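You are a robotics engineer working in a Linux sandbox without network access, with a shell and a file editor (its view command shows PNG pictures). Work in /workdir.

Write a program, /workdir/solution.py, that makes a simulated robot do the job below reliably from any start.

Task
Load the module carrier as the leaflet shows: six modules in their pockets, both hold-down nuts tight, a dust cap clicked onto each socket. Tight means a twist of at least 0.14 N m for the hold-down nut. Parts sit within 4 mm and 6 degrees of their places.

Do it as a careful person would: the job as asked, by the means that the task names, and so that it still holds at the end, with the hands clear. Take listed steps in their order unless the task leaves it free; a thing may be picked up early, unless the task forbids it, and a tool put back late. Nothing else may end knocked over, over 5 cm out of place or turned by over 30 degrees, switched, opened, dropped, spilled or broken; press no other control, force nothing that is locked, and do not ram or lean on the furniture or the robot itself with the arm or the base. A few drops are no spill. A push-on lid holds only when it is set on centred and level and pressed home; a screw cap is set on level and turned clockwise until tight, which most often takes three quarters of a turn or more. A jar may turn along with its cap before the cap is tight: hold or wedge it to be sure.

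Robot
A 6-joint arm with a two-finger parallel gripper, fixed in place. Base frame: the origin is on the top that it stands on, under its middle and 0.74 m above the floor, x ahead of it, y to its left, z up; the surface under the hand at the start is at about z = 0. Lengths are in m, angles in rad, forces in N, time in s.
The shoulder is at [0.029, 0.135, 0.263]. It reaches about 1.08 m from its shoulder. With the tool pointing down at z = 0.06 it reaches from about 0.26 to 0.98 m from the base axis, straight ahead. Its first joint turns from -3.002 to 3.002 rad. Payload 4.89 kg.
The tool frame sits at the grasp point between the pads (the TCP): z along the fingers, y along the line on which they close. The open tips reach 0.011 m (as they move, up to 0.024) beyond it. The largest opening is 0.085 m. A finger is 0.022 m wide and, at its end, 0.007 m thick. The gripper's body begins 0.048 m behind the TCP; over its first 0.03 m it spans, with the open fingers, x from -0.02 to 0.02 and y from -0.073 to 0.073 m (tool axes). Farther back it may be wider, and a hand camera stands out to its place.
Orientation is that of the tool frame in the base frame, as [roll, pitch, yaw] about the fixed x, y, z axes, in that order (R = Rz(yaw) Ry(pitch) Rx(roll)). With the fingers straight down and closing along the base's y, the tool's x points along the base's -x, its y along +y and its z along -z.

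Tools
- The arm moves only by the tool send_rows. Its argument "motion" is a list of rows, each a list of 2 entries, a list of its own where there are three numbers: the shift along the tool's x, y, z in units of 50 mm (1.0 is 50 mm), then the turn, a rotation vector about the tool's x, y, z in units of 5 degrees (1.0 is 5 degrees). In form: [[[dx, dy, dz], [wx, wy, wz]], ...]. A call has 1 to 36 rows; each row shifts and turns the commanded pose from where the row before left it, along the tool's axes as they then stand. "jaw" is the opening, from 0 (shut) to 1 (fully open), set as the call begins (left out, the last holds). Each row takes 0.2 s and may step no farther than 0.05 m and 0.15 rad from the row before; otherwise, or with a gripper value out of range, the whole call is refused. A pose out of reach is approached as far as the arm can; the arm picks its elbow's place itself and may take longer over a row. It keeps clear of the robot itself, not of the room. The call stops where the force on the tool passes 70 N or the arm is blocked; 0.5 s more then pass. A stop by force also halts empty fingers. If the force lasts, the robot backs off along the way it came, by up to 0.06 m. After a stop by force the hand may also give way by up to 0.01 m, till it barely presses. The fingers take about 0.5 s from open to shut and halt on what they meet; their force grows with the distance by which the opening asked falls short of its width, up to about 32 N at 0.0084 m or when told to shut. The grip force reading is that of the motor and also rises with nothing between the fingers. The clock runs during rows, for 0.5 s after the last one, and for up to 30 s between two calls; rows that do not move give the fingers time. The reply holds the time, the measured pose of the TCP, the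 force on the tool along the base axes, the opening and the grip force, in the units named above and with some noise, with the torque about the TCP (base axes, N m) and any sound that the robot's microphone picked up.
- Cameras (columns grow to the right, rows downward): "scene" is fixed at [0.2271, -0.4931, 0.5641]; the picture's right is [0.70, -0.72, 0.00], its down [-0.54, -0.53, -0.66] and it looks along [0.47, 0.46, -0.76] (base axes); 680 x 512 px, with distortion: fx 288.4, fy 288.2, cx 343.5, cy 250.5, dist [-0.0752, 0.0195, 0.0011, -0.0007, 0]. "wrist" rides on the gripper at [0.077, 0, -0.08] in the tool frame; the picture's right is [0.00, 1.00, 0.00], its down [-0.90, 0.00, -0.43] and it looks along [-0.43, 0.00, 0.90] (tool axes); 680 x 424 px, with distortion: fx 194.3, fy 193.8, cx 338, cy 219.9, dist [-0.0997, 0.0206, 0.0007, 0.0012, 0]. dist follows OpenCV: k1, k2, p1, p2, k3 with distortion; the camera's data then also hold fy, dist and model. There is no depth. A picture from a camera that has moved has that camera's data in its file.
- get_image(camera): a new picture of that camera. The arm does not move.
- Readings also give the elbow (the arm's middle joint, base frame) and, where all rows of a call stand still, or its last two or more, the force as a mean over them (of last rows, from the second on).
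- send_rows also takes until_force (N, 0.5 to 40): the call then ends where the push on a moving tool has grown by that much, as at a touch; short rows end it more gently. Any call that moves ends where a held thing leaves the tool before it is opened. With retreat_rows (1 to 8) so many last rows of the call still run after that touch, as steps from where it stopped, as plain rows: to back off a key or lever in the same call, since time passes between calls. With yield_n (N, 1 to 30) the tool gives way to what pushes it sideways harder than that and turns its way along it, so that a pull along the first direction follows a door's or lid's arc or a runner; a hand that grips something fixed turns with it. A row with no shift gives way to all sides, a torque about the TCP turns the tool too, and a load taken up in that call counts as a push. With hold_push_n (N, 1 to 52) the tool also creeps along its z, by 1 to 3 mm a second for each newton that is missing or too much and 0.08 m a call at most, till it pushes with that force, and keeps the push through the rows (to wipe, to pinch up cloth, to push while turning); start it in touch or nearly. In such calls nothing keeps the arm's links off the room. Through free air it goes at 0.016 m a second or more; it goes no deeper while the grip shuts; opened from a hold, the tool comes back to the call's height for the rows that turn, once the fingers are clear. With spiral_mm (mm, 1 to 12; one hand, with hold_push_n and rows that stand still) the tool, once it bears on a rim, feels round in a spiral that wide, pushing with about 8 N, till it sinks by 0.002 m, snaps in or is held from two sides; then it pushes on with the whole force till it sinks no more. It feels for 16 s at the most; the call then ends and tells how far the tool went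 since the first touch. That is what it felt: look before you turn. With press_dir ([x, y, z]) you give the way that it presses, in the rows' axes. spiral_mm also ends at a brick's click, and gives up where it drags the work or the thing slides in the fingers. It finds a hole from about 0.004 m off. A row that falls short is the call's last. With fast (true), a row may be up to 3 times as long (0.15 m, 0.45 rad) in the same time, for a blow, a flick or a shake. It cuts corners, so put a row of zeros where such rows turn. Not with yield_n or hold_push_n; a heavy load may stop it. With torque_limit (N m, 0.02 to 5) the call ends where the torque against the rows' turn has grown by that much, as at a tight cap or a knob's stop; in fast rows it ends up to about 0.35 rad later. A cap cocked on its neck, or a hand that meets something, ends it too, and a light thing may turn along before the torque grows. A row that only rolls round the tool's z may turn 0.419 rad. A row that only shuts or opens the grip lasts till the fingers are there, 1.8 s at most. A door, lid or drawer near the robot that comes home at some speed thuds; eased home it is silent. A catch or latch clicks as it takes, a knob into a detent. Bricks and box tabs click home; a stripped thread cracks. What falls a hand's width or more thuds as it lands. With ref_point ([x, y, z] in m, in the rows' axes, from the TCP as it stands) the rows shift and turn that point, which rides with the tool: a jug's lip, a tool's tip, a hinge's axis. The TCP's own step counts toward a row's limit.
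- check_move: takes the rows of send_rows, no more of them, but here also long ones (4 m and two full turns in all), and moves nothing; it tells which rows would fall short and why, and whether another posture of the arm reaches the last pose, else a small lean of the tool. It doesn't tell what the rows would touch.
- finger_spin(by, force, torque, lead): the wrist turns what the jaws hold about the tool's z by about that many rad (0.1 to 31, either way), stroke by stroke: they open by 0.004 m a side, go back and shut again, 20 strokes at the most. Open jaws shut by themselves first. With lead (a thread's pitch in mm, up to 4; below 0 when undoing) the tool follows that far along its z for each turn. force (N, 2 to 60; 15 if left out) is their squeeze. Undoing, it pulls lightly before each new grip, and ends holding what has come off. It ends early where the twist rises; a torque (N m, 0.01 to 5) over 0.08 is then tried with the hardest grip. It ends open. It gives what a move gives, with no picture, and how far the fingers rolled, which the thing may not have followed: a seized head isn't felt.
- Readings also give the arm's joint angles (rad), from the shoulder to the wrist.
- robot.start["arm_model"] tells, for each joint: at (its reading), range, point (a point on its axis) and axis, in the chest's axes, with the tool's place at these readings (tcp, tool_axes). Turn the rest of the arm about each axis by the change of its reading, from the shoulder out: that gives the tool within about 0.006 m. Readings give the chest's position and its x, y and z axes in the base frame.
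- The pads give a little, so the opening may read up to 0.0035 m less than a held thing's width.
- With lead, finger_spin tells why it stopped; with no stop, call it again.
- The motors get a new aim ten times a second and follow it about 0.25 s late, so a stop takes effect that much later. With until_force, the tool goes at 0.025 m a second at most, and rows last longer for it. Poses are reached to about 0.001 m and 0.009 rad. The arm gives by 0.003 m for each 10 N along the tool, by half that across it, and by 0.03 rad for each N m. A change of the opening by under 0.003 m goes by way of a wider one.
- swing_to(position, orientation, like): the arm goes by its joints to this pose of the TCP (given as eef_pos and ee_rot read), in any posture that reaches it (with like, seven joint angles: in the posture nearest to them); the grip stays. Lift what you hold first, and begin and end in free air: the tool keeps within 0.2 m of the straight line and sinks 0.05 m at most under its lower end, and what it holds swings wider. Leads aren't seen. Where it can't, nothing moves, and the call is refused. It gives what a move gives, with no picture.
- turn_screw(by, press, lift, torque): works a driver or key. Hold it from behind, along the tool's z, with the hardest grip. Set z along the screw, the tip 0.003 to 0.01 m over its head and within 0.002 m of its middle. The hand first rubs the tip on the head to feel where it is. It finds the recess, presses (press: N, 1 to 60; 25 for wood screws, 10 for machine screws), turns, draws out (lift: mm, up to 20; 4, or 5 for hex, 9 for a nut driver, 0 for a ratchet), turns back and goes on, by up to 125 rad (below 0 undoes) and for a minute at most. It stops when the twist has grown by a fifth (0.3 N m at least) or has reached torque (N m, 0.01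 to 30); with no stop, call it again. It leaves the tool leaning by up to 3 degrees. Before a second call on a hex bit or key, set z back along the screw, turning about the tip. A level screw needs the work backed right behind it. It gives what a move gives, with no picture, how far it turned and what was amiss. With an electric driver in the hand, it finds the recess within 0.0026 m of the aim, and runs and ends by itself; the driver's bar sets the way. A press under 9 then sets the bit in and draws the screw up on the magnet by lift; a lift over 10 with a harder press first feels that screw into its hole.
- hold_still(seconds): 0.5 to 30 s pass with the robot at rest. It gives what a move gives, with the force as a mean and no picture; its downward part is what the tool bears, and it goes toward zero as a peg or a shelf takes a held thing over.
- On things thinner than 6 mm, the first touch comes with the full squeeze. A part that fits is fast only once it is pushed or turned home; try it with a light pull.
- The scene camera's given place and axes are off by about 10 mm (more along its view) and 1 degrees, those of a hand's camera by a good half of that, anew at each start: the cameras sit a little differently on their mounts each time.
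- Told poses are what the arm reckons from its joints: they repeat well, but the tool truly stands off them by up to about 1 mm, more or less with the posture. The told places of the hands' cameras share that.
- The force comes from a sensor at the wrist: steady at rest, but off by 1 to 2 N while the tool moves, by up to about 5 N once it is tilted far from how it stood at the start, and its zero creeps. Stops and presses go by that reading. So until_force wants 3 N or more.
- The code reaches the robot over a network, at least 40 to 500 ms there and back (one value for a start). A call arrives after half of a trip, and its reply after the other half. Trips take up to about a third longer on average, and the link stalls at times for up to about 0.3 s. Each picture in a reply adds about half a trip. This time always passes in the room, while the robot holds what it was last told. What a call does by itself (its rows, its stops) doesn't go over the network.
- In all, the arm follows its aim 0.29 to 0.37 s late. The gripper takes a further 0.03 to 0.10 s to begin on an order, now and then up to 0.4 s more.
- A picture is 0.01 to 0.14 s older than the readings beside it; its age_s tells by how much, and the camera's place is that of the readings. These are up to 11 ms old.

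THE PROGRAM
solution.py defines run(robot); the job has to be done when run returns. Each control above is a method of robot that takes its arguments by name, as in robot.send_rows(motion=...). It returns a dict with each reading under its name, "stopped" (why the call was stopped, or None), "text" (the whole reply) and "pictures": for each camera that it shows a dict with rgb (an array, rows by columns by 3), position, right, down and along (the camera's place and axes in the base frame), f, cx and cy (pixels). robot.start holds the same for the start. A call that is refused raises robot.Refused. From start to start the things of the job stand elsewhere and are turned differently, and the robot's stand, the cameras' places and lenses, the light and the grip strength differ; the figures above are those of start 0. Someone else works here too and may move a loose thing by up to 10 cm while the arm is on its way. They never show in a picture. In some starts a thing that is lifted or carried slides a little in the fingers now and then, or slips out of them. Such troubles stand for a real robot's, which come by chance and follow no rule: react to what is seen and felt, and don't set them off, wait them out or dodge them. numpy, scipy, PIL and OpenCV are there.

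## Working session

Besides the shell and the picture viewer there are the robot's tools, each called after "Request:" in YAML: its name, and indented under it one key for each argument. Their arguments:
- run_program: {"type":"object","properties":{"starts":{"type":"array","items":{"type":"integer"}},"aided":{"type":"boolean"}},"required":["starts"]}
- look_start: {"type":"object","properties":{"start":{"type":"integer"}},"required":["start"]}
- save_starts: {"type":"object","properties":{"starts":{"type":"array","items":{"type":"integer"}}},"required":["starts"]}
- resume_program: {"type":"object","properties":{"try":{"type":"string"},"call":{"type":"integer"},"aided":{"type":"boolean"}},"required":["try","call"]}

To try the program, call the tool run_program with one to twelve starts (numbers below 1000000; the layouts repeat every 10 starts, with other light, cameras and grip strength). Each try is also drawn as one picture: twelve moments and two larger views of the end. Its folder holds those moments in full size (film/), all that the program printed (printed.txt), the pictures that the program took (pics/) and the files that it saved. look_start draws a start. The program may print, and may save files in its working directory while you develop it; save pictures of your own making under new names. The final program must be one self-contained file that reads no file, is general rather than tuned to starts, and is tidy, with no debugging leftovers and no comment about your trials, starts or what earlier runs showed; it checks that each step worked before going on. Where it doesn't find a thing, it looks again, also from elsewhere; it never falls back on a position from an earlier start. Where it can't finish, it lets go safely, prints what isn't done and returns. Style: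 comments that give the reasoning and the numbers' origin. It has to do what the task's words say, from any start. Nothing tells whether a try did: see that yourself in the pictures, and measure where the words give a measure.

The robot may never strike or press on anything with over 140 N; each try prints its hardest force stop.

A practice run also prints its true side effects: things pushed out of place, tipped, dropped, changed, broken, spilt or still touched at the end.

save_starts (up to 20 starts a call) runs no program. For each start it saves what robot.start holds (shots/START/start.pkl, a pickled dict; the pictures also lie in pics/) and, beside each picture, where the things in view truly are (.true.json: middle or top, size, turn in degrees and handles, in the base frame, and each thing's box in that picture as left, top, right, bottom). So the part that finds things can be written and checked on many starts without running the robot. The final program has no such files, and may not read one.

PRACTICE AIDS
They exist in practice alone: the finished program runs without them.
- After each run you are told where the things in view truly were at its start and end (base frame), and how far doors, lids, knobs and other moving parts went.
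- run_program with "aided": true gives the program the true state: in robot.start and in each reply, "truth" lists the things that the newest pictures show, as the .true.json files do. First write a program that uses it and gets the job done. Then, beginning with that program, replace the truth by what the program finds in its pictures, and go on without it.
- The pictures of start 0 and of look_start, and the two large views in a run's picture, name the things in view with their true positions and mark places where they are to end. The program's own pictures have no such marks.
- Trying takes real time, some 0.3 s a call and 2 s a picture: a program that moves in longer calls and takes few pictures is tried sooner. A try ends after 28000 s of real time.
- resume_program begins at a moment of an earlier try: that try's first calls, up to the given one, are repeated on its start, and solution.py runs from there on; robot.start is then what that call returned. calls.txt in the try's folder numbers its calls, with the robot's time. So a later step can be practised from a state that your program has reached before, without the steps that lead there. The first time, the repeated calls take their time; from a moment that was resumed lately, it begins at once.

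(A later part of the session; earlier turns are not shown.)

```bash
cd /workdir; ls runs | tail -30; tail -60 runs/036_start124/log.txt
```

```text
032_start83
032_start84
032_start88
033_start80
033_start83
033_start84
033_start88
034_start100
034_start101
034_start102
034_start103
034_start104
034_start105
034_start106
034_start107
034_start108
034_start109
034_start114
034_start116
035_start106
036_start124
036_start126
036_start134
036_start136
036_start144
036_start146
036_start154
036_start156
036_start164
036_start166
 73  208 p27 lower short -0.4 xy [-0.2  0.2 -0.4  0.1  0.1  0.1] 
 76  212 p28 track_carrier (0.4704 0.0275 0.0002 y-47.8 t0.1) 1.00 
 76  212 p28 seated module 3 True [-0.2  0.6 -0.4 -0.  -0.   0. ] 0.97  
 76  212 p28 step ======== module 3 fastened False 
 77  212 p28 plan put module (0.2369 0.1344 0.0000 y-54.7 t0.0) w46 lean8 h90   
 79  217 p29 notice ccccccmmmnn [1.5s]
 80  217 p29 plan put module (0.2374 0.1334 0.0000 y-54.8 t0.0) w46 lean8 h90   
 85  230 p30 take held-nominal [-0.2 -0.2  0.4 -0.1  0.2  0. ] 0.93 op 0.0461 
 88  237 p31 check_hold ['0.93', '0.93'] held-nominal [-0.2 -0.2  0.4 -0.1  0.2  0. ]  
 88  237 p31 track_carrier (0.4703 0.0272 0.0000 y-47.8 t0.1) 1.00 
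 90  240 p32 check_hold ['1.00', '0.99'] held-nominal [-0.2 -0.2  0.4 -0.1  0.2  0. ]  
 90  240 p32 track_carrier (0.4706 0.0273 0.0001 y-47.9 t0.2) 0.99 
 92  245 p32    stop stopped in row 6: the force on the tool changed by as much a  [-0.9, -0.4, -0.4]
 92  245 p32 lower short 0.1 xy [ 0.4 -0.5  0.1  0.2 -0.3  0.1] 
 95  249 p33 track_carrier (0.4706 0.0272 0.0001 y-47.8 t0.1) 1.00 
 95  249 p33 seated module 4 True [ 0.3 -1.4  0.4 -0.   0.   0.2] 1.00  
 95  249 p33 step ======== module 4 fastened False [1.9s]
 96  249 p33 plan put module (0.0874 0.1769 0.0000 y-48.1 t0.0) w46 lean15 h90   
 98  256 p34 notice ccccccmmnn 
 99  256 p34 plan put module (0.0872 0.1771 0.0000 y-48.3 t0.0) w46 lean15 h90   
104  268 p35 take held-nominal [-0.5 -0.5  0.4 -0.1  0.1 -0.4] 0.84 op 0.0461 
107  278 p36 check_hold ['0.84', '0.93'] held-nominal [-0.5 -0.5  0.4 -0.1  0.1 -0.4]  
107  278 p36 track_carrier (0.4705 0.0272 0.0003 y-47.8 t0.0) 1.00 
109  280 p37 check_hold ['1.00', '0.98'] held-nominal [-0.5 -0.5  0.4 -0.1  0.1 -0.4]  
109  280 p37 track_carrier (0.4704 0.0272 0.0003 y-47.8 t0.1) 1.00 
111  285 p37    stop stopped in row 6: the force on the tool changed by as much a  [-4.8, 0.3, 7.1]
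111  285 p37 lower short -0.5 xy [-0.3  0.1 -0.5 -0.2  0.1  0.1] 
114  289 p38 track_carrier (0.4707 0.0274 0.0003 y-47.8 t0.1) 1.00 
114  289 p38 seated module 5 True [-0.2 -0.5 -0.2 -0.1  0.   0.1] 0.98  
114  289 p38 step ======== module 5 fastened False [2.9s]
118  289 p38 !! plan no module can be gripped
122  297 p39 notice ccccccmnn 
122  297 p39 recover  
126  297 p39 !! plan no module can be gripped
130  305 p40 notice ccccccmnn 
130  305 p40 recover  
134  305 p40 !! plan no module can be gripped
138  313 p41 notice ccccccmnn 
138  313 p41 recover  
142  313 p41 !! plan no module can be gripped
146  322 p42 notice ccccccmnn 
146  322 p42 recover  
150  322 p42 !! plan no module can be gripped
154  330 p43 notice ccccccmnn 
154  330 p43 recover  
158  330 p43 !! plan no module can be gripped
162  339 p44 notice ccccccmnn 
162  339 p44 recover  
166  339 p44 !! plan no module can be gripped
170  347 p45 notice ccccccmnn 
170  347 p45 recover  
174  347 p45 !! plan no module can be gripped
178  355 p46 notice ccccccmnn 
178  355 p46 recover  
182  355 p46 !! plan no module can be gripped
186  363 p47 notice ccccccmnn 
186  363 p47 recover  
190  363 p47 !! plan no module can be gripped
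191  368 p47 withdraw  
191  368 p47 end
```

```bash
cd /workdir; wc -l src/*; cat src/p7_plan.py
```

```text
  153 src/p1_geometry.py
  207 src/p2_models.py
  293 src/p3_vision.py
  295 src/p4_arm.py
   58 src/p5_grips.py
  370 src/p6_scene.py
  182 src/p7_plan.py
  432 src/p8_job.py
 1990 total


# ------------------------------------------------ choosing a part and a grip

CARRY_HEIGHT = 0.066  # just clear of the loaded carrier, so that a slip is a short fall

# What to do next with a part that the hand grips at the pose tool. "put": into its
# place, turned by goal; "park", "drag" and "tip": let go with the hand at goal.
Plan = collections.namedtuple("Plan", "action part grip tool goal")


def awkward(spots):
    """How far spots (x, y) are from the middle of the arm's reach."""
    return np.abs(np.linalg.norm(spots - SHOULDER[:2], axis=-1) - 0.58)


class Planner:
    def __init__(self, arm, scene):
        self.arm, self.scene = arm, scene
        self.tried = collections.Counter()  # how often each grip was used for the present place

    def clear(self, poses, grip, low):
        """Whether the open hand fits at the poses; the first is the one that it works at."""
        balls = hand_balls(grip.opening)
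        return fits(poses, balls, self.scene.tall, low + [TABLE]) and self.arm.reaches(poses[0], balls)

    def can_take(self, part, grip, tool, but=None):
        poses = [tool @ shift(0, 0, -back) for back in (0, 0.015, 0.04, 0.07)]
        own = placed(part.model.solids, part.pose, -2 if part.fallen else 0)
        return self.clear(poses, grip, self.scene.low(part.pose, but or part) + own)

    def can_put(self, tool, grip, bottom, but=None):
        poses = [shift(0, 0, rise) @ tool for rise in (0, 0.015, CARRY_HEIGHT - bottom)]
        return self.clear(poses + [tool @ APPROACH], grip, self.scene.low(tool, but))

    def room_to_roll(self, tool, grip, way):
        """How far, up to half a stroke, the hand can roll one way (1 or -1) about its own axis."""
        angles = way * np.linspace(0.2, STROKE / 2, 11)
        free = itertools.takewhile(lambda angle: self.clear([tool @ turn(EZ * angle)], grip, []), angles)
        return [0, *free][-1]

    def bias(self, grip, pose):
        """A grip that did not get the step done gives way to others, and the one
        that the hand already stands over is kept unless another is clearly better."""
        return 2 * self.tried[grip] - 1.5 * self.arm.near(pose @ grip.tool @ APPROACH, 0.02, 0.2)

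    def endings(self, place):
        """(cost, grip, turn) for the ways to put a part in its place, best first.
        The camera sees most when it stands over the carrier."""
        seat, found = place.pose(self.scene.carrier), []
        for grip in GRIPS[place.model]:
            if abs(grip.lean) < UPRIGHT:
                tools = [(seat @ same @ grip.tool, same) for same in SAME[place.model]]
                options = [(grip.cost + 20 * apart(tool @ MOUNT, self.scene.carrier)
                            + 0.1 * abs(stance(tool)[5]), grip, same) for tool, same in tools]
                found += sorted(options, key=lambda option: option[0])[:4]
        return sorted(found, key=lambda option: option[0])

    def free_poses(self, part):
        """Level poses at clear spots of the table within easy reach, the nearest first."""
        scene = self.scene
        outline = cv2.convexHull(np.float32(scene.table))
        spots = grid(scene.carrier[:2, 3], 0.6, 0.02)
        spots = spots[awkward(spots) < 0.24]
        for solid in scene.low(but=part) + scene.tall + STAND:
            spots = spots[solid.distance(np.c_[spots, np.full(len(spots), 0.01)]) > part.model.radius + 0.02]
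        spots = [spot for spot in spots if cv2.pointPolygonTest(outline, tuple(spot), True) > -0.01]
        spots.sort(key=lambda spot: np.linalg.norm(spot - part.middle[:2]))
        picked = []
        for spot in spots:
            if len(picked) < 10 and all(np.linalg.norm(spot - other) > 0.05 for other in picked):
                picked.append(spot)
        return [flat(*spot, yaw_of(part.pose) + k * 30 * DEG)
                for spot in picked for k in (0, 1, -1, 2, -2, 3, -3, 4, -4, 5, -5, 6)]

    def parking(self, part, grip, next_grips):
        """A pose on the table at which the part can go from this grip to one of the next."""
        for goal in self.free_poses(part):
            if self.can_put(goal @ grip.tool, grip, 0, part) and any(
                    self.can_take(Part(part.model, goal), other, goal @ other.tool, part)
                    for other in next_grips):
                return goal
        return None

    def proper(self, parts, place, straight=True):
        """A part may go straight to its place if one grip suits both ends, and
        else goes by way of the table."""
        seat = place.pose(self.scene.carrier)
        endings = self.endings(place)

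        @functools.cache
        def can_end(k):
            _, grip, same = endings[k]
            itself = parts[0] if len(parts) == 1 else None  # a fallen part may lie in its own place
            return self.can_put(seat @ same @ grip.tool, grip, seat[2, 3], itself)

        can_take = functools.cache(lambda part, grip: self.can_take(part, grip, part.pose @ grip.tool))
        options = []
        for part in parts:
            costs = {grip: apart(part.pose, seat) + self.bias(grip, part.pose) for grip in GRIPS[part.model]}
            options += [(costs[grip] + cost, part, grip, k) for k, (cost, grip, _) in enumerate(endings)]
            options += [(costs[grip] + endings[0][0] + 8 + grip.cost, part, grip, None) for grip in costs]
        for part, grip, k in cheapest(options):
            if k is not None:
                if straight and can_end(k) and can_take(part, grip):
                    return Plan("put", part, grip, part.pose @ grip.tool, endings[k][2])
            elif can_take(part, grip):
                good = itertools.islice(filter(can_end, range(len(endings))), 4)
                goal = self.parking(part, grip, [endings[k][1] for k in good])
                if goal is not None:
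                    return Plan("park", part, grip, part.pose @ grip.tool, goal @ grip.tool)
        return None

    def dragging(self, part):
        """Slide a part over the table toward the middle of the arm's reach."""
        scene = self.scene
        others = scene.low(part.pose, part)
        points = apply(part.pose, part.model.hull)

        def room(step):
            return min(solid.distance(points + step).min() for solid in others + scene.tall + STAND)

        steps = [flat(0, 0, k * 15 * DEG)[:3, 0] * length for length in (0.07, 0.035) for k in range(24)]
        steps = [step for step in steps
                 if awkward(part.middle[:2] + step[:2]) < awkward(part.middle[:2]) - 0.015
                 and min(room(step * share) for share in (0.25, 0.5, 0.75, 1)) > min(room(0), 2 * MM) - MM]
        steps.sort(key=lambda step: awkward(part.middle[:2] + step[:2]))
        options = [(grip.cost + self.bias(grip, part.pose), grip) for grip in DRAGS[part.model]]
        for grip, in cheapest(options):
            tool = part.pose @ grip.tool
            if steps and self.can_take(part, grip, tool):
                for step in steps:
                    goal = shift(*step) @ tool
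                    if self.clear([goal, shift(*step / 2) @ tool, goal @ APPROACH], grip, others):
                        return Plan("drag", part, grip, tool, goal)
        return None

    def tipping(self, part):
        """Take a fallen cap or nut to a free spot, and tip it toward upright by up
        to a quarter turn, as much as the hand can; it then drops onto its base."""
        model, tilt = part.model, tilt_of(part.pose)
        # Among the components the fingers can come down only to the carrier's top.
        floor = max(model.lowest(part.pose), CARRIER_TOP if self.scene.on_carrier(part) else 0)
        base = flat(*part.middle[:2], yaw_of(part.pose), floor)
        # Where there is no room for a grip that can tip it, it is first just moved.
        choices = [(0, grip) for grip in GRIPS[model] + DRAGS[model]]
        if tilt > 45 * DEG:
            width = 2 * model.solids[0].half[0] / MM + 4
            choices += itertools.product((90, 75, 60), grips((0, 0), 1.5, [(90, width, 0), (-90, width, 0)]))
        options = []
        for tip, grip in choices:
            hand = turn(-EX * tip * DEG) @ grip.tool
            balls = hand_balls(grip.opening, apply(inv(base @ grip.tool) @ part.pose, model.hull))
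            lowest = (apply(hand, balls[:, :3])[:, 2] - balls[:, 3]).min()
            hand = shift(0, 0, 4 * MM - lowest) @ hand
            if hand[2, 2] < -0.45:
                # The lower the hand lets go, the less the part tumbles.
                cost = hand[2, 3] / (4 * MM) - tip / 3 + grip.cost / 2 + self.bias(grip, base)
                options.append((cost, grip, hand))
        spots = self.free_poses(part)
        for grip, hand in cheapest(options):
            if self.can_take(part, grip, base @ grip.tool):
                for spot in spots:
                    if self.can_put(spot @ hand, grip, 0.02, part):
                        return Plan("tip", part, grip, base @ grip.tool, spot @ hand)
        return None

    def plan(self, place):
        """The next thing to do for a place. Fallen parts go first: they may be in the way."""
        parts = [part for part in self.scene.loose if part.model is place.model]
        if not parts:
            raise Trouble(f"no {place.model.name} was found")
        fallen = [part for part in parts if part.fallen]
        lying = [part for part in parts if not part.fallen]
        attempts = itertools.chain(
            (self.proper([part], place, len(fallen) == 1) if part.model is MODULE else self.tipping(part)
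             for part in fallen),
            (self.proper(group, place) for group in [lying]), map(self.dragging, lying))
        for plan in attempts:
            if plan:
                return plan
        raise Trouble(f"no {place.model.name} can be gripped")
```

```bash
cd /workdir; ls runs/036_start124 runs/036_start124/pics | head -130 | tr '\n' ' '; cat src/p6_scene.py
```

```text
runs/036_start124: calls.txt film film.png log.txt pics printed.txt solution.py  runs/036_start124/pics: 000_scene.json 000_scene.png 000_wrist.json 000_wrist.png 002_scene.json 002_scene.png 003_wrist.json 003_wrist.png 006_wrist.json 006_wrist.png 009_wrist.json 009_wrist.png 013_wrist.json 013_wrist.png 016_wrist.json 016_wrist.png 018_wrist.json 018_wrist.png 021_wrist.json 021_wrist.png 022_scene.json 022_scene.png 025_wrist.json 025_wrist.png 031_wrist.json 031_wrist.png 034_wrist.json 034_wrist.png 039_wrist.json 039_wrist.png 042_wrist.json 042_wrist.png 047_wrist.json 047_wrist.png 051_wrist.json 051_wrist.png 053_wrist.json 053_wrist.png 059_wrist.json 059_wrist.png 062_wrist.json 062_wrist.png 067_wrist.json 067_wrist.png 070_wrist.json 070_wrist.png 073_wrist.json 073_wrist.png 079_wrist.json 079_wrist.png 081_wrist.json 081_wrist.png 086_wrist.json 086_wrist.png 089_wrist.json 089_wrist.png 092_wrist.json 092_wrist.png 097_wrist.json 097_wrist.png 101_wrist.json 101_wrist.png 106_wrist.json 106_wrist.png 111_wrist.json 111_wrist.png 113_wrist.json 113_wrist.png 119_wrist.json 119_wrist.png 123_wrist.json 123_wrist.png 128_wrist.json 128_wrist.png 133_wrist.json 133_wrist.png 135_wrist.json 135_wrist.png 140_wrist.json 140_wrist.png 149_wrist.json 149_wrist.png 157_wrist.json 157_wrist.png 166_wrist.json 166_wrist.png 174_wrist.json 174_wrist.png 183_wrist.json 183_wrist.png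 191_wrist.json 191_wrist.png 200_wrist.json 200_wrist.png 208_wrist.json 208_wrist.png 217_wrist.json 217_wrist.png 

# ----------------------------------------------------------- what is where

FOUND = 0.42  # the share of edges that has to agree; chance alone gives up to a third
SURE = 0.65  # a module that is propped on its pocket's rim can pass for half of a seated one


class Part:
    """A part at a pose; a fallen one does not lie flat and face up on the table."""

    def __init__(self, model, pose, fallen=False):
        self.model, self.pose, self.fallen = model, pose, fallen
        self.middle = apply(pose, 11 * MM * EZ)


class Place:
    """Where a part belongs. seat is its pose there in the carrier's frame, or
    for a cap in that of the module under it; mouth is how far above the seat
    the part first meets the rim."""

    def __init__(self, name, model, seat, mouth, under=None):
        self.name, self.model, self.seat, self.mouth, self.under = name, model, seat, mouth, under
        self.filled = self.fastened = self.done = False
        self.troubles = 0

    def pose(self, carrier):
        return (self.under.pose(carrier) if self.under else carrier) @ self.seat


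def round_about(pose, length):
    """A pose and its neighbours on the table, as guesses for a fit."""
    return [shift(x * length, y * length, 0) @ pose for x, y in
            ((0, 0), (1, 0), (-1, 0), (0, 1), (0, -1), (1, 1), (-1, -1), (1, -1), (-1, 1))]


def tumbled(model, guess):
    """The ways in which a part that fell may lie about a level guess."""
    if model is MODULE:
        return [guess @ turn(tilt * 10 * DEG) for tilt in (0 * EX, EX, -EX, EY, -EY)]
    poses = []
    for rest in RESTS[model]:
        headings = 1 if rest % 180 == 0 else 2 if model is CAP else 12
        for yaw in np.arange(headings) * 2 * np.pi / headings:
            pose = guess @ turn(EZ * yaw) @ turn(EX * rest * DEG) @ shift(0, 0, -9 * MM)
            poses.append(shift(0, 0, guess[2, 3] - model.lowest(pose)) @ pose)
    return poses


def in_line(view, a, b):
    """How far part b's middle is from the line of sight through that of a."""
    return np.linalg.norm(np.cross(unit(a.middle - view.eye), b.middle - view.eye))


class Scene:
    """Finds the things of the job and keeps track of them."""

    def __init__(self, arm):
        self.arm = arm
        self.mount_error = np.zeros(6)
        self.carrier = None
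        self.leaflet = []
        # Until the leaflet is found it could stand anywhere, 0.265 m high.
        self.tall = [Solid((-2000, -2000, 0), (2000, 2000, 265))]
        self.places, self.loose = [], []
        self.table = []  # spots that are known to be on the table
        self.dropped = set()  # kinds of part of which one may lie fallen
        self.differences = []  # between the tool's reading and its pose by the hand pictures

    def loaded(self, but=None):
        return [Part(place.model, place.pose(self.carrier))
                for place in self.places if place.filled and place is not but]

    def screens(self, but=None):
        return self.leaflet + [solid for part in self.loaded(but)
                               for solid in placed(part.model.solids, part.pose)]

    def low(self, near=None, but=None):
        """Solids of the carrier, the leaflet's foot and the parts; loose ones with 2 mm to spare."""
        if self.carrier is None:
            return []
        solids = placed(CARRIER.solids, self.carrier) + placed(self.leaflet[:1], np.eye(4), 4)
        for parts, grow in ((self.loaded(), 0), (self.loose, 2)):
            solids += [solid for part in parts if part is not but
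                       for solid in placed(part.model.solids, part.pose, grow)]
        return [s for s in solids if near is None or s.distance(near[:3, 3]) < 0.2]

    def picture(self):
        """A hand picture. The next move starts from the very pose that it was taken
        from; the readings show where the tool is from the camera's told place."""
        arm = self.arm
        view = View(arm.call("get_image", camera="wrist")["pictures"]["wrist"], arm.opening, self.mount_error)
        self.differences.append(offset(view.tool, arm.tool)[:3])
        arm.tool = view.tool @ shift(*np.median(self.differences, 0))
        return view

    def overview(self):
        return View(self.arm.call("get_image", camera="scene")["pictures"]["scene"])

    def look_at(self, spot, distance, roll=None):
        """A picture of a spot (x, y) from a clear pose, with the wrist rolled about so."""
        roll = stance(self.arm.tool)[5] if roll is None else roll
        balls, aim = hand_balls(FULL_OPENING), np.r_[spot, 0.01]
        options = []
        for lean, heading, back in itertools.product((0, 20, 40, 55, -20), range(0, 360, 20), (0, 0.1)):
            pose = (flat(*spot, heading * DEG, 0.01) @ DOWN @ turn(EY * lean * DEG)
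                    @ shift(0, 0, -distance - back))
            blocked = hidden(STAND + self.leaflet, apply(pose, MOUNT[:3, 3]), aim)
            options.append((abs(lean) / 15 + abs(stance(pose)[5] - roll) + 50 * back + 20 * blocked, pose))
        for pose, in cheapest(options):
            if fits([pose], balls, self.tall, [LOW_THINGS]) and self.arm.reaches(pose, balls):
                self.arm.travel(pose, self.tall, self.low(), opening=FULL_OPENING)
                return self.picture()
        raise Trouble("no clear pose to look from")

    # Getting the bearings

    def find_carrier(self):
        """The first, rough find. Gives the pictures that were used."""
        arm = self.arm
        arm.rise(max(0, 0.31 - arm.tool[2, 3]), 0.025)
        home = stance(arm.tool)
        for sweep, roll in ((0, 0), (0.4, 1.5), (-0.4, -1.5), (0, 2.8)):
            if roll:
                arm.travel(Postures([np.r_[home[0] + sweep, home[1:5], roll]]).tools[0], self.tall, [])
            views = [self.overview(), self.picture()]
            guess, _ = find_large(views, carrier_looks(), (0.15, 0), 0.85)
            try:
                views.append(self.look_at(guess[:2, 3], 0.3))
            except Trouble:
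                continue
            guess, _ = find_near(views[-1:], carrier_looks(), guess)
            pose, score = best_fit(views[-1], CARRIER, round_about(guess, 6 * MM), FREE)
            if score > FOUND:
                self.carrier = level(pose)
                return views
        raise Trouble("the carrier was not found")

    def find_leaflet(self, views):
        """The leaflet stands near the carrier; look round until two searches agree."""
        roll, before = stance(self.arm.tool)[5], None
        for turns in (1, 0.5, 1.5, 0.25):
            views.append(self.look_at(self.carrier[:2, 3], 0.3, wrap(roll + turns * np.pi)))
            pose, score = find_large(views, LEAFLET_LOOKS, self.carrier[:2, 3], 0.55)
            if score > 0.55 or (score > 0.3 and before is not None and apart(before, pose) < 0.04):
                return pose
            before = pose
        raise Trouble("the leaflet was not found")

    def stand_leaflet(self, pose):
        self.leaflet = placed(LEAFLET_SOLIDS, pose)
        # Its foot counts as a low thing: the fingers may have to feel for a part beside it.
        self.tall = self.leaflet[1:] + [WALL.at(pose)]

    def calibrate(self):
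        """Four views of the carrier, a quarter turn apart, show how the camera really sits.
        They are taken over its two ends in turn: from one spot, a turned camera
        could not be told from a turned carrier."""
        for _ in range(3):
            views = [self.look_at(apply(self.carrier, EX * x)[:2], 0.16, roll)
                     for x, roll in ((0.06, -2.3), (-0.06, -0.8), (0.06, 0.8), (-0.06, 2.3))]
            steps = [offset(self.carrier, find_near([view], carrier_looks(), self.carrier)[0])
                     for view in views]
            self.mount_error, carrier = calibrate(views, self.carrier @ nudge(np.mean(steps, 0)),
                                                  self.leaflet)
            checks = [fit(view, CARRIER, carrier, RESTING, self.leaflet) for view in views]
            if (all(score > 0.6 and apart(pose, carrier) < 1.5 * MM for pose, score in checks)
                    and np.linalg.norm(self.mount_error[3:]) < 2.5 * DEG):
                self.carrier = carrier
                return views
            # Most likely the carrier was moved between the pictures.
            self.mount_error = np.zeros(6)
            self.carrier, _ = find_large(views[-1:], carrier_looks(), self.carrier[:2, 3], 0.15)
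        raise Trouble("the hand camera could not be calibrated")

    def get_bearings(self):
        views = self.find_carrier()
        leaflet = self.find_leaflet(views)
        self.stand_leaflet(leaflet)
        views = views[2:] + self.calibrate()
        for view in views:
            view.correct(self.mount_error)
        closer, score = find_near(views, LEAFLET_LOOKS, leaflet)
        self.stand_leaflet(closer if score > 0.35 else leaflet)

        # The leaflet fills the far row first, or the left one as seen by its reader.
        if np.cos(yaw_of(self.carrier) - yaw_of(leaflet) - 45 * DEG) < 0:
            self.carrier = self.carrier @ turn(EZ * np.pi)
        pockets = [Place(f"module {k + 1}", MODULE, pose, CARRIER_TOP - POCKET_FLOOR)
                   for k, pose in enumerate(POCKETS)]
        studs = [Place(f"nut {k + 1}", NUT, stud @ shift(0, 0, NUT_START), STUD_TOP - CARRIER_TOP - NUT_START)
                 for k, stud in enumerate(STUDS)]
        sockets = [Place(f"cap {k + 1}", CAP, CAP_SEAT, 8 * MM, pocket) for k, pocket in enumerate(pockets)]
        self.places = pockets + studs + sockets
        self.table = list(apply(self.carrier, CARRIER.hull)[:, :2])
        for view in views[-4:]:
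            self.notice(view, self.carrier[:2, 3], 0.45)

    # Loose parts

    def on_carrier(self, part):
        return CARRIER.solids[0].at(self.carrier).distance(np.r_[part.middle[:2], 0.01]) < 0

    def measure(self, view, model, guess):
        """(score, part) for a part that lies flat on the table near the guess."""
        pose, score = best_fit(view, model, round_about(guess, 4 * MM)[:5], screens=self.leaflet)
        part = Part(model, shift(*pose[:2, 3], 0) if model is NUT else level(pose))
        return 0 if self.on_carrier(part) else score, part

    def propped(self, view, part):
        """Whether there is something beside or under a part that it could lie on."""
        others = [other for other in self.loose
                  if other.model is not part.model or in_line(view, part, other) > part.model.radius]
        solids = placed(CARRIER.solids, self.carrier) + self.leaflet + [
            solid for other in others for solid in placed(other.model.solids, other.pose)]
        return any(solid.distance(np.r_[part.middle[:2], 0.01]) < part.model.radius for solid in solids)

    def measure_fallen(self, view, model, guesses):
        """The same for a part that lies on its side or back, or, where something can
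        prop it, any way. With more freedom any fit is better, so the score is marked down."""
        propped = self.propped(view, Part(model, guesses[0]))
        if not propped and (model is MODULE or model.lowest(guesses[0]) > 5 * MM):
            return 0, None
        spread = FREE if model is MODULE else PROPPED if propped else FALLEN
        found = sorted((fit(view, model, guess, spread, self.leaflet) for guess in guesses),
                       key=lambda result: -result[1])
        if propped:
            found += [fit(view, model, pose, FREE, self.leaflet, 3 * MM) for pose, _ in found[:2]]
        score, pose = max(((score - 0.1 if model.lowest(pose) > -6 * MM else 0, pose)
                           for pose, score in found), key=lambda result: result[0])
        if tilt_of(pose) < 4 * DEG and pose[2, 3] < 4 * MM:
            return self.measure(view, model, level(pose))
        return score, Part(model, pose, fallen=True)

    def detect_fallen(self, view, model, centre, half, screens, rivals):
        """(score, part) for what may be fallen parts. rivals are those found flat: from
        afar a fallen fit can mimic them, so only a poor one close by is challenged."""
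        options = []
        for rise in (0, 20 * MM):
            for guess in candidates(view, model, centre, half, rise, screens):
                distance = np.linalg.norm(guess[:3, 3] - view.eye)
                scores = [score for score, part in rivals
                          if in_line(view, Part(model, guess), part) < 0.4 * model.radius]
                challenged = scores and max(scores) < 0.8 and distance < 0.24
                if challenged or (not scores and self.lacking(model) and distance < 0.45):
                    options.append(self.measure_fallen(view, model, tumbled(model, guess)))
        return options

    def detect(self, view, model, centre, half):
        """The loose parts of one kind that a picture shows within half of centre."""
        loaded = [part for part in self.loaded() if part.model is model]
        screens = self.leaflet + [solid for part in loaded for solid in placed(model.solids, part.pose)]
        known = [part for part in self.loose
                 if part.model is model and np.abs(part.middle[:2] - centre).max() < half]
        guesses = [part.pose for part in known if not part.fallen]
        options = [self.measure(view, model, guess)
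                   for guess in guesses + candidates(view, model, centre, half, 0, screens)]
        if model in self.dropped:
            rivals = [option for option in options if option[0] > FOUND] + [(0, part) for part in known]
            options += self.detect_fallen(view, model, centre, half, screens, rivals)
            options += [self.measure_fallen(view, model, [part.pose]) for part in known if part.fallen]
        found = []
        for score, part in sorted(options, key=lambda option: -option[0]):
            if (score > FOUND and all(in_line(view, part, other) > 8 * MM for other in loaded)
                    and all(in_line(view, part, other) > 0.4 * model.radius for other in found)):
                found.append(part)
        return found

    def plain(self, view, spots):
        """Which spots (x, y) the view shows near and steeply enough to find a part there."""
        points = np.c_[np.reshape(spots, (-1, 2)), np.full(np.size(spots) // 2, 0.01)]
        corners = points[:, None] + np.c_[grid((0, 0), 0.035, 0.035), np.zeros(9)]
        distance = np.linalg.norm(points - view.eye, axis=1)
        return view.shows(corners, self.leaflet).all(1) & (distance < min(0.5, 1.7 * view.eye[2]))

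    def notice(self, view, centre, half):
        """Bring the list of loose parts up to date with a hand picture."""
        fresh = [part for model in (MODULE, NUT, CAP)
                 for part in self.detect(view, model, centre, half + 0.05)
                 if np.linalg.norm(part.middle - view.eye) < 0.6]
        self.table += [part.middle[:2] for part in fresh]

        def outdated(old):
            spot = old.middle[:2]
            renewed = any(new.model is old.model and apart(old.pose, new.pose) < old.model.radius
                          for new in fresh)
            return renewed or (np.abs(spot - centre).max() < half and self.plain(view, spot)[0])

        self.loose = fresh + [old for old in self.loose if not outdated(old)]
        # There are no spare parts, so the weakest fallen ones beyond the need are illusions.
        for part in self.loose[::-1]:
            if part.fallen and self.surplus(part.model) > 0:
                self.loose.remove(part)

    def surplus(self, model):
        """How many more such parts are known than are still needed."""
        return (sum(part.model is model for part in self.loose)
                - sum(place.model is model and not place.filled for place in self.places))

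    def lacking(self, model):
        return self.surplus(model) < 0

    def survey(self, models):
        """Look where the scene camera hints at parts, then at the rest of the
        table round the carrier, until all such parts are known."""
        if not any(map(self.lacking, models)):
            return
        middle = self.carrier[:2, 3]
        overview = self.overview()
        hints = [part.middle[:2] for model in models for part in self.detect(overview, model, middle, 0.75)
                 if all(apart(part.pose, other.pose) > 0.04 for other in self.loose)]
        cells = sorted(grid(middle, 0.66, 0.06), key=lambda cell: np.linalg.norm(cell - middle))
        cells = [cell for cell in cells if np.linalg.norm(cell - middle) < 0.66 and all(
            solid.distance(np.r_[cell, 0.05]) > 0.02 for solid in STAND + self.tall)]
        spots = np.array(hints + cells)
        while any(map(self.lacking, models)) and len(spots):
            # The hand stays within 0.45 m of the carrier, well off the side walls.
            aim = middle + (spots[0] - middle) * min(1, 0.45 / (np.linalg.norm(spots[0] - middle) + MM))
            spots = spots[1:]
            try:
                view = self.look_at(aim, 0.22)
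            except Trouble:
                continue
            self.notice(view, aim, 0.4)
            spots = spots[~self.plain(view, spots)]

    # The carrier and what is on it

    def track_carrier(self, view, screens=()):
        """The carrier is loose, so it is measured anew for each part, and
        searched for within the 10 cm by which someone may have moved it."""
        pose, score = best_fit(view, CARRIER, round_about(self.carrier, 6 * MM), RESTING,
                               self.screens() + list(screens))
        if score < 0.65:
            screens = self.leaflet + list(screens)
            looks = carrier_looks(sum(part.model is MODULE for part in self.loaded()))
            guess, _ = find_large([view], looks, self.carrier[:2, 3], 0.12,
                                  yaw_of(self.carrier) + np.arange(-6, 7) * 7.5 * DEG, screens)
            pose, score = best_fit(view, CARRIER, round_about(guess, 6 * MM), RESTING, screens)
        if score < 0.55:
            raise Trouble("the carrier does not show")
        self.carrier = pose

    def seated(self, view, place, screens=(), least=FOUND):
        """The pose of the part in its place, or None if it does not show there
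        within the task's 4 mm and 6 degrees. A nut may be anywhere on its thread."""
        seat = place.pose(self.carrier)
        model, spread, guesses = place.model, LYING, round_about(seat, 2 * MM)[:5]
        if model is MODULE:
            model, spread = SEATED, RESTING
        if model is NUT:
            spread, guesses = THREADED, [shift(0, 0, z * MM) @ seat for z in (0, -4, 4, -8)]
        pose, score = best_fit(view, model, guesses, spread, self.screens(but=place) + list(screens), 3 * MM)
        miss = offset(seat, pose) * (1, 1, 0.4 if model is NUT else 1, 1, 1, 1)
        # A bare socket can pass for 0.4 of a cap.
        shows = score > max(least, 0 if model is SEATED else 0.5)
        if shows and np.linalg.norm(miss[:3]) < 4 * MM and np.linalg.norm(miss[3:]) < 6 * DEG:
            return pose
        return None

    def aim(self, view, place, screens=()):
        """The pose of a place, measured in this picture."""
        self.track_carrier(view, screens)
        if place.under:
            pose = self.seated(view, place.under, screens)
            if pose is None:
                raise Trouble(f"{place.under.name} does not show in its pocket")
            place.under.seat = inv(self.carrier) @ pose
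        pose = place.pose(self.carrier)
        return level(pose, pose[2, 3])
```

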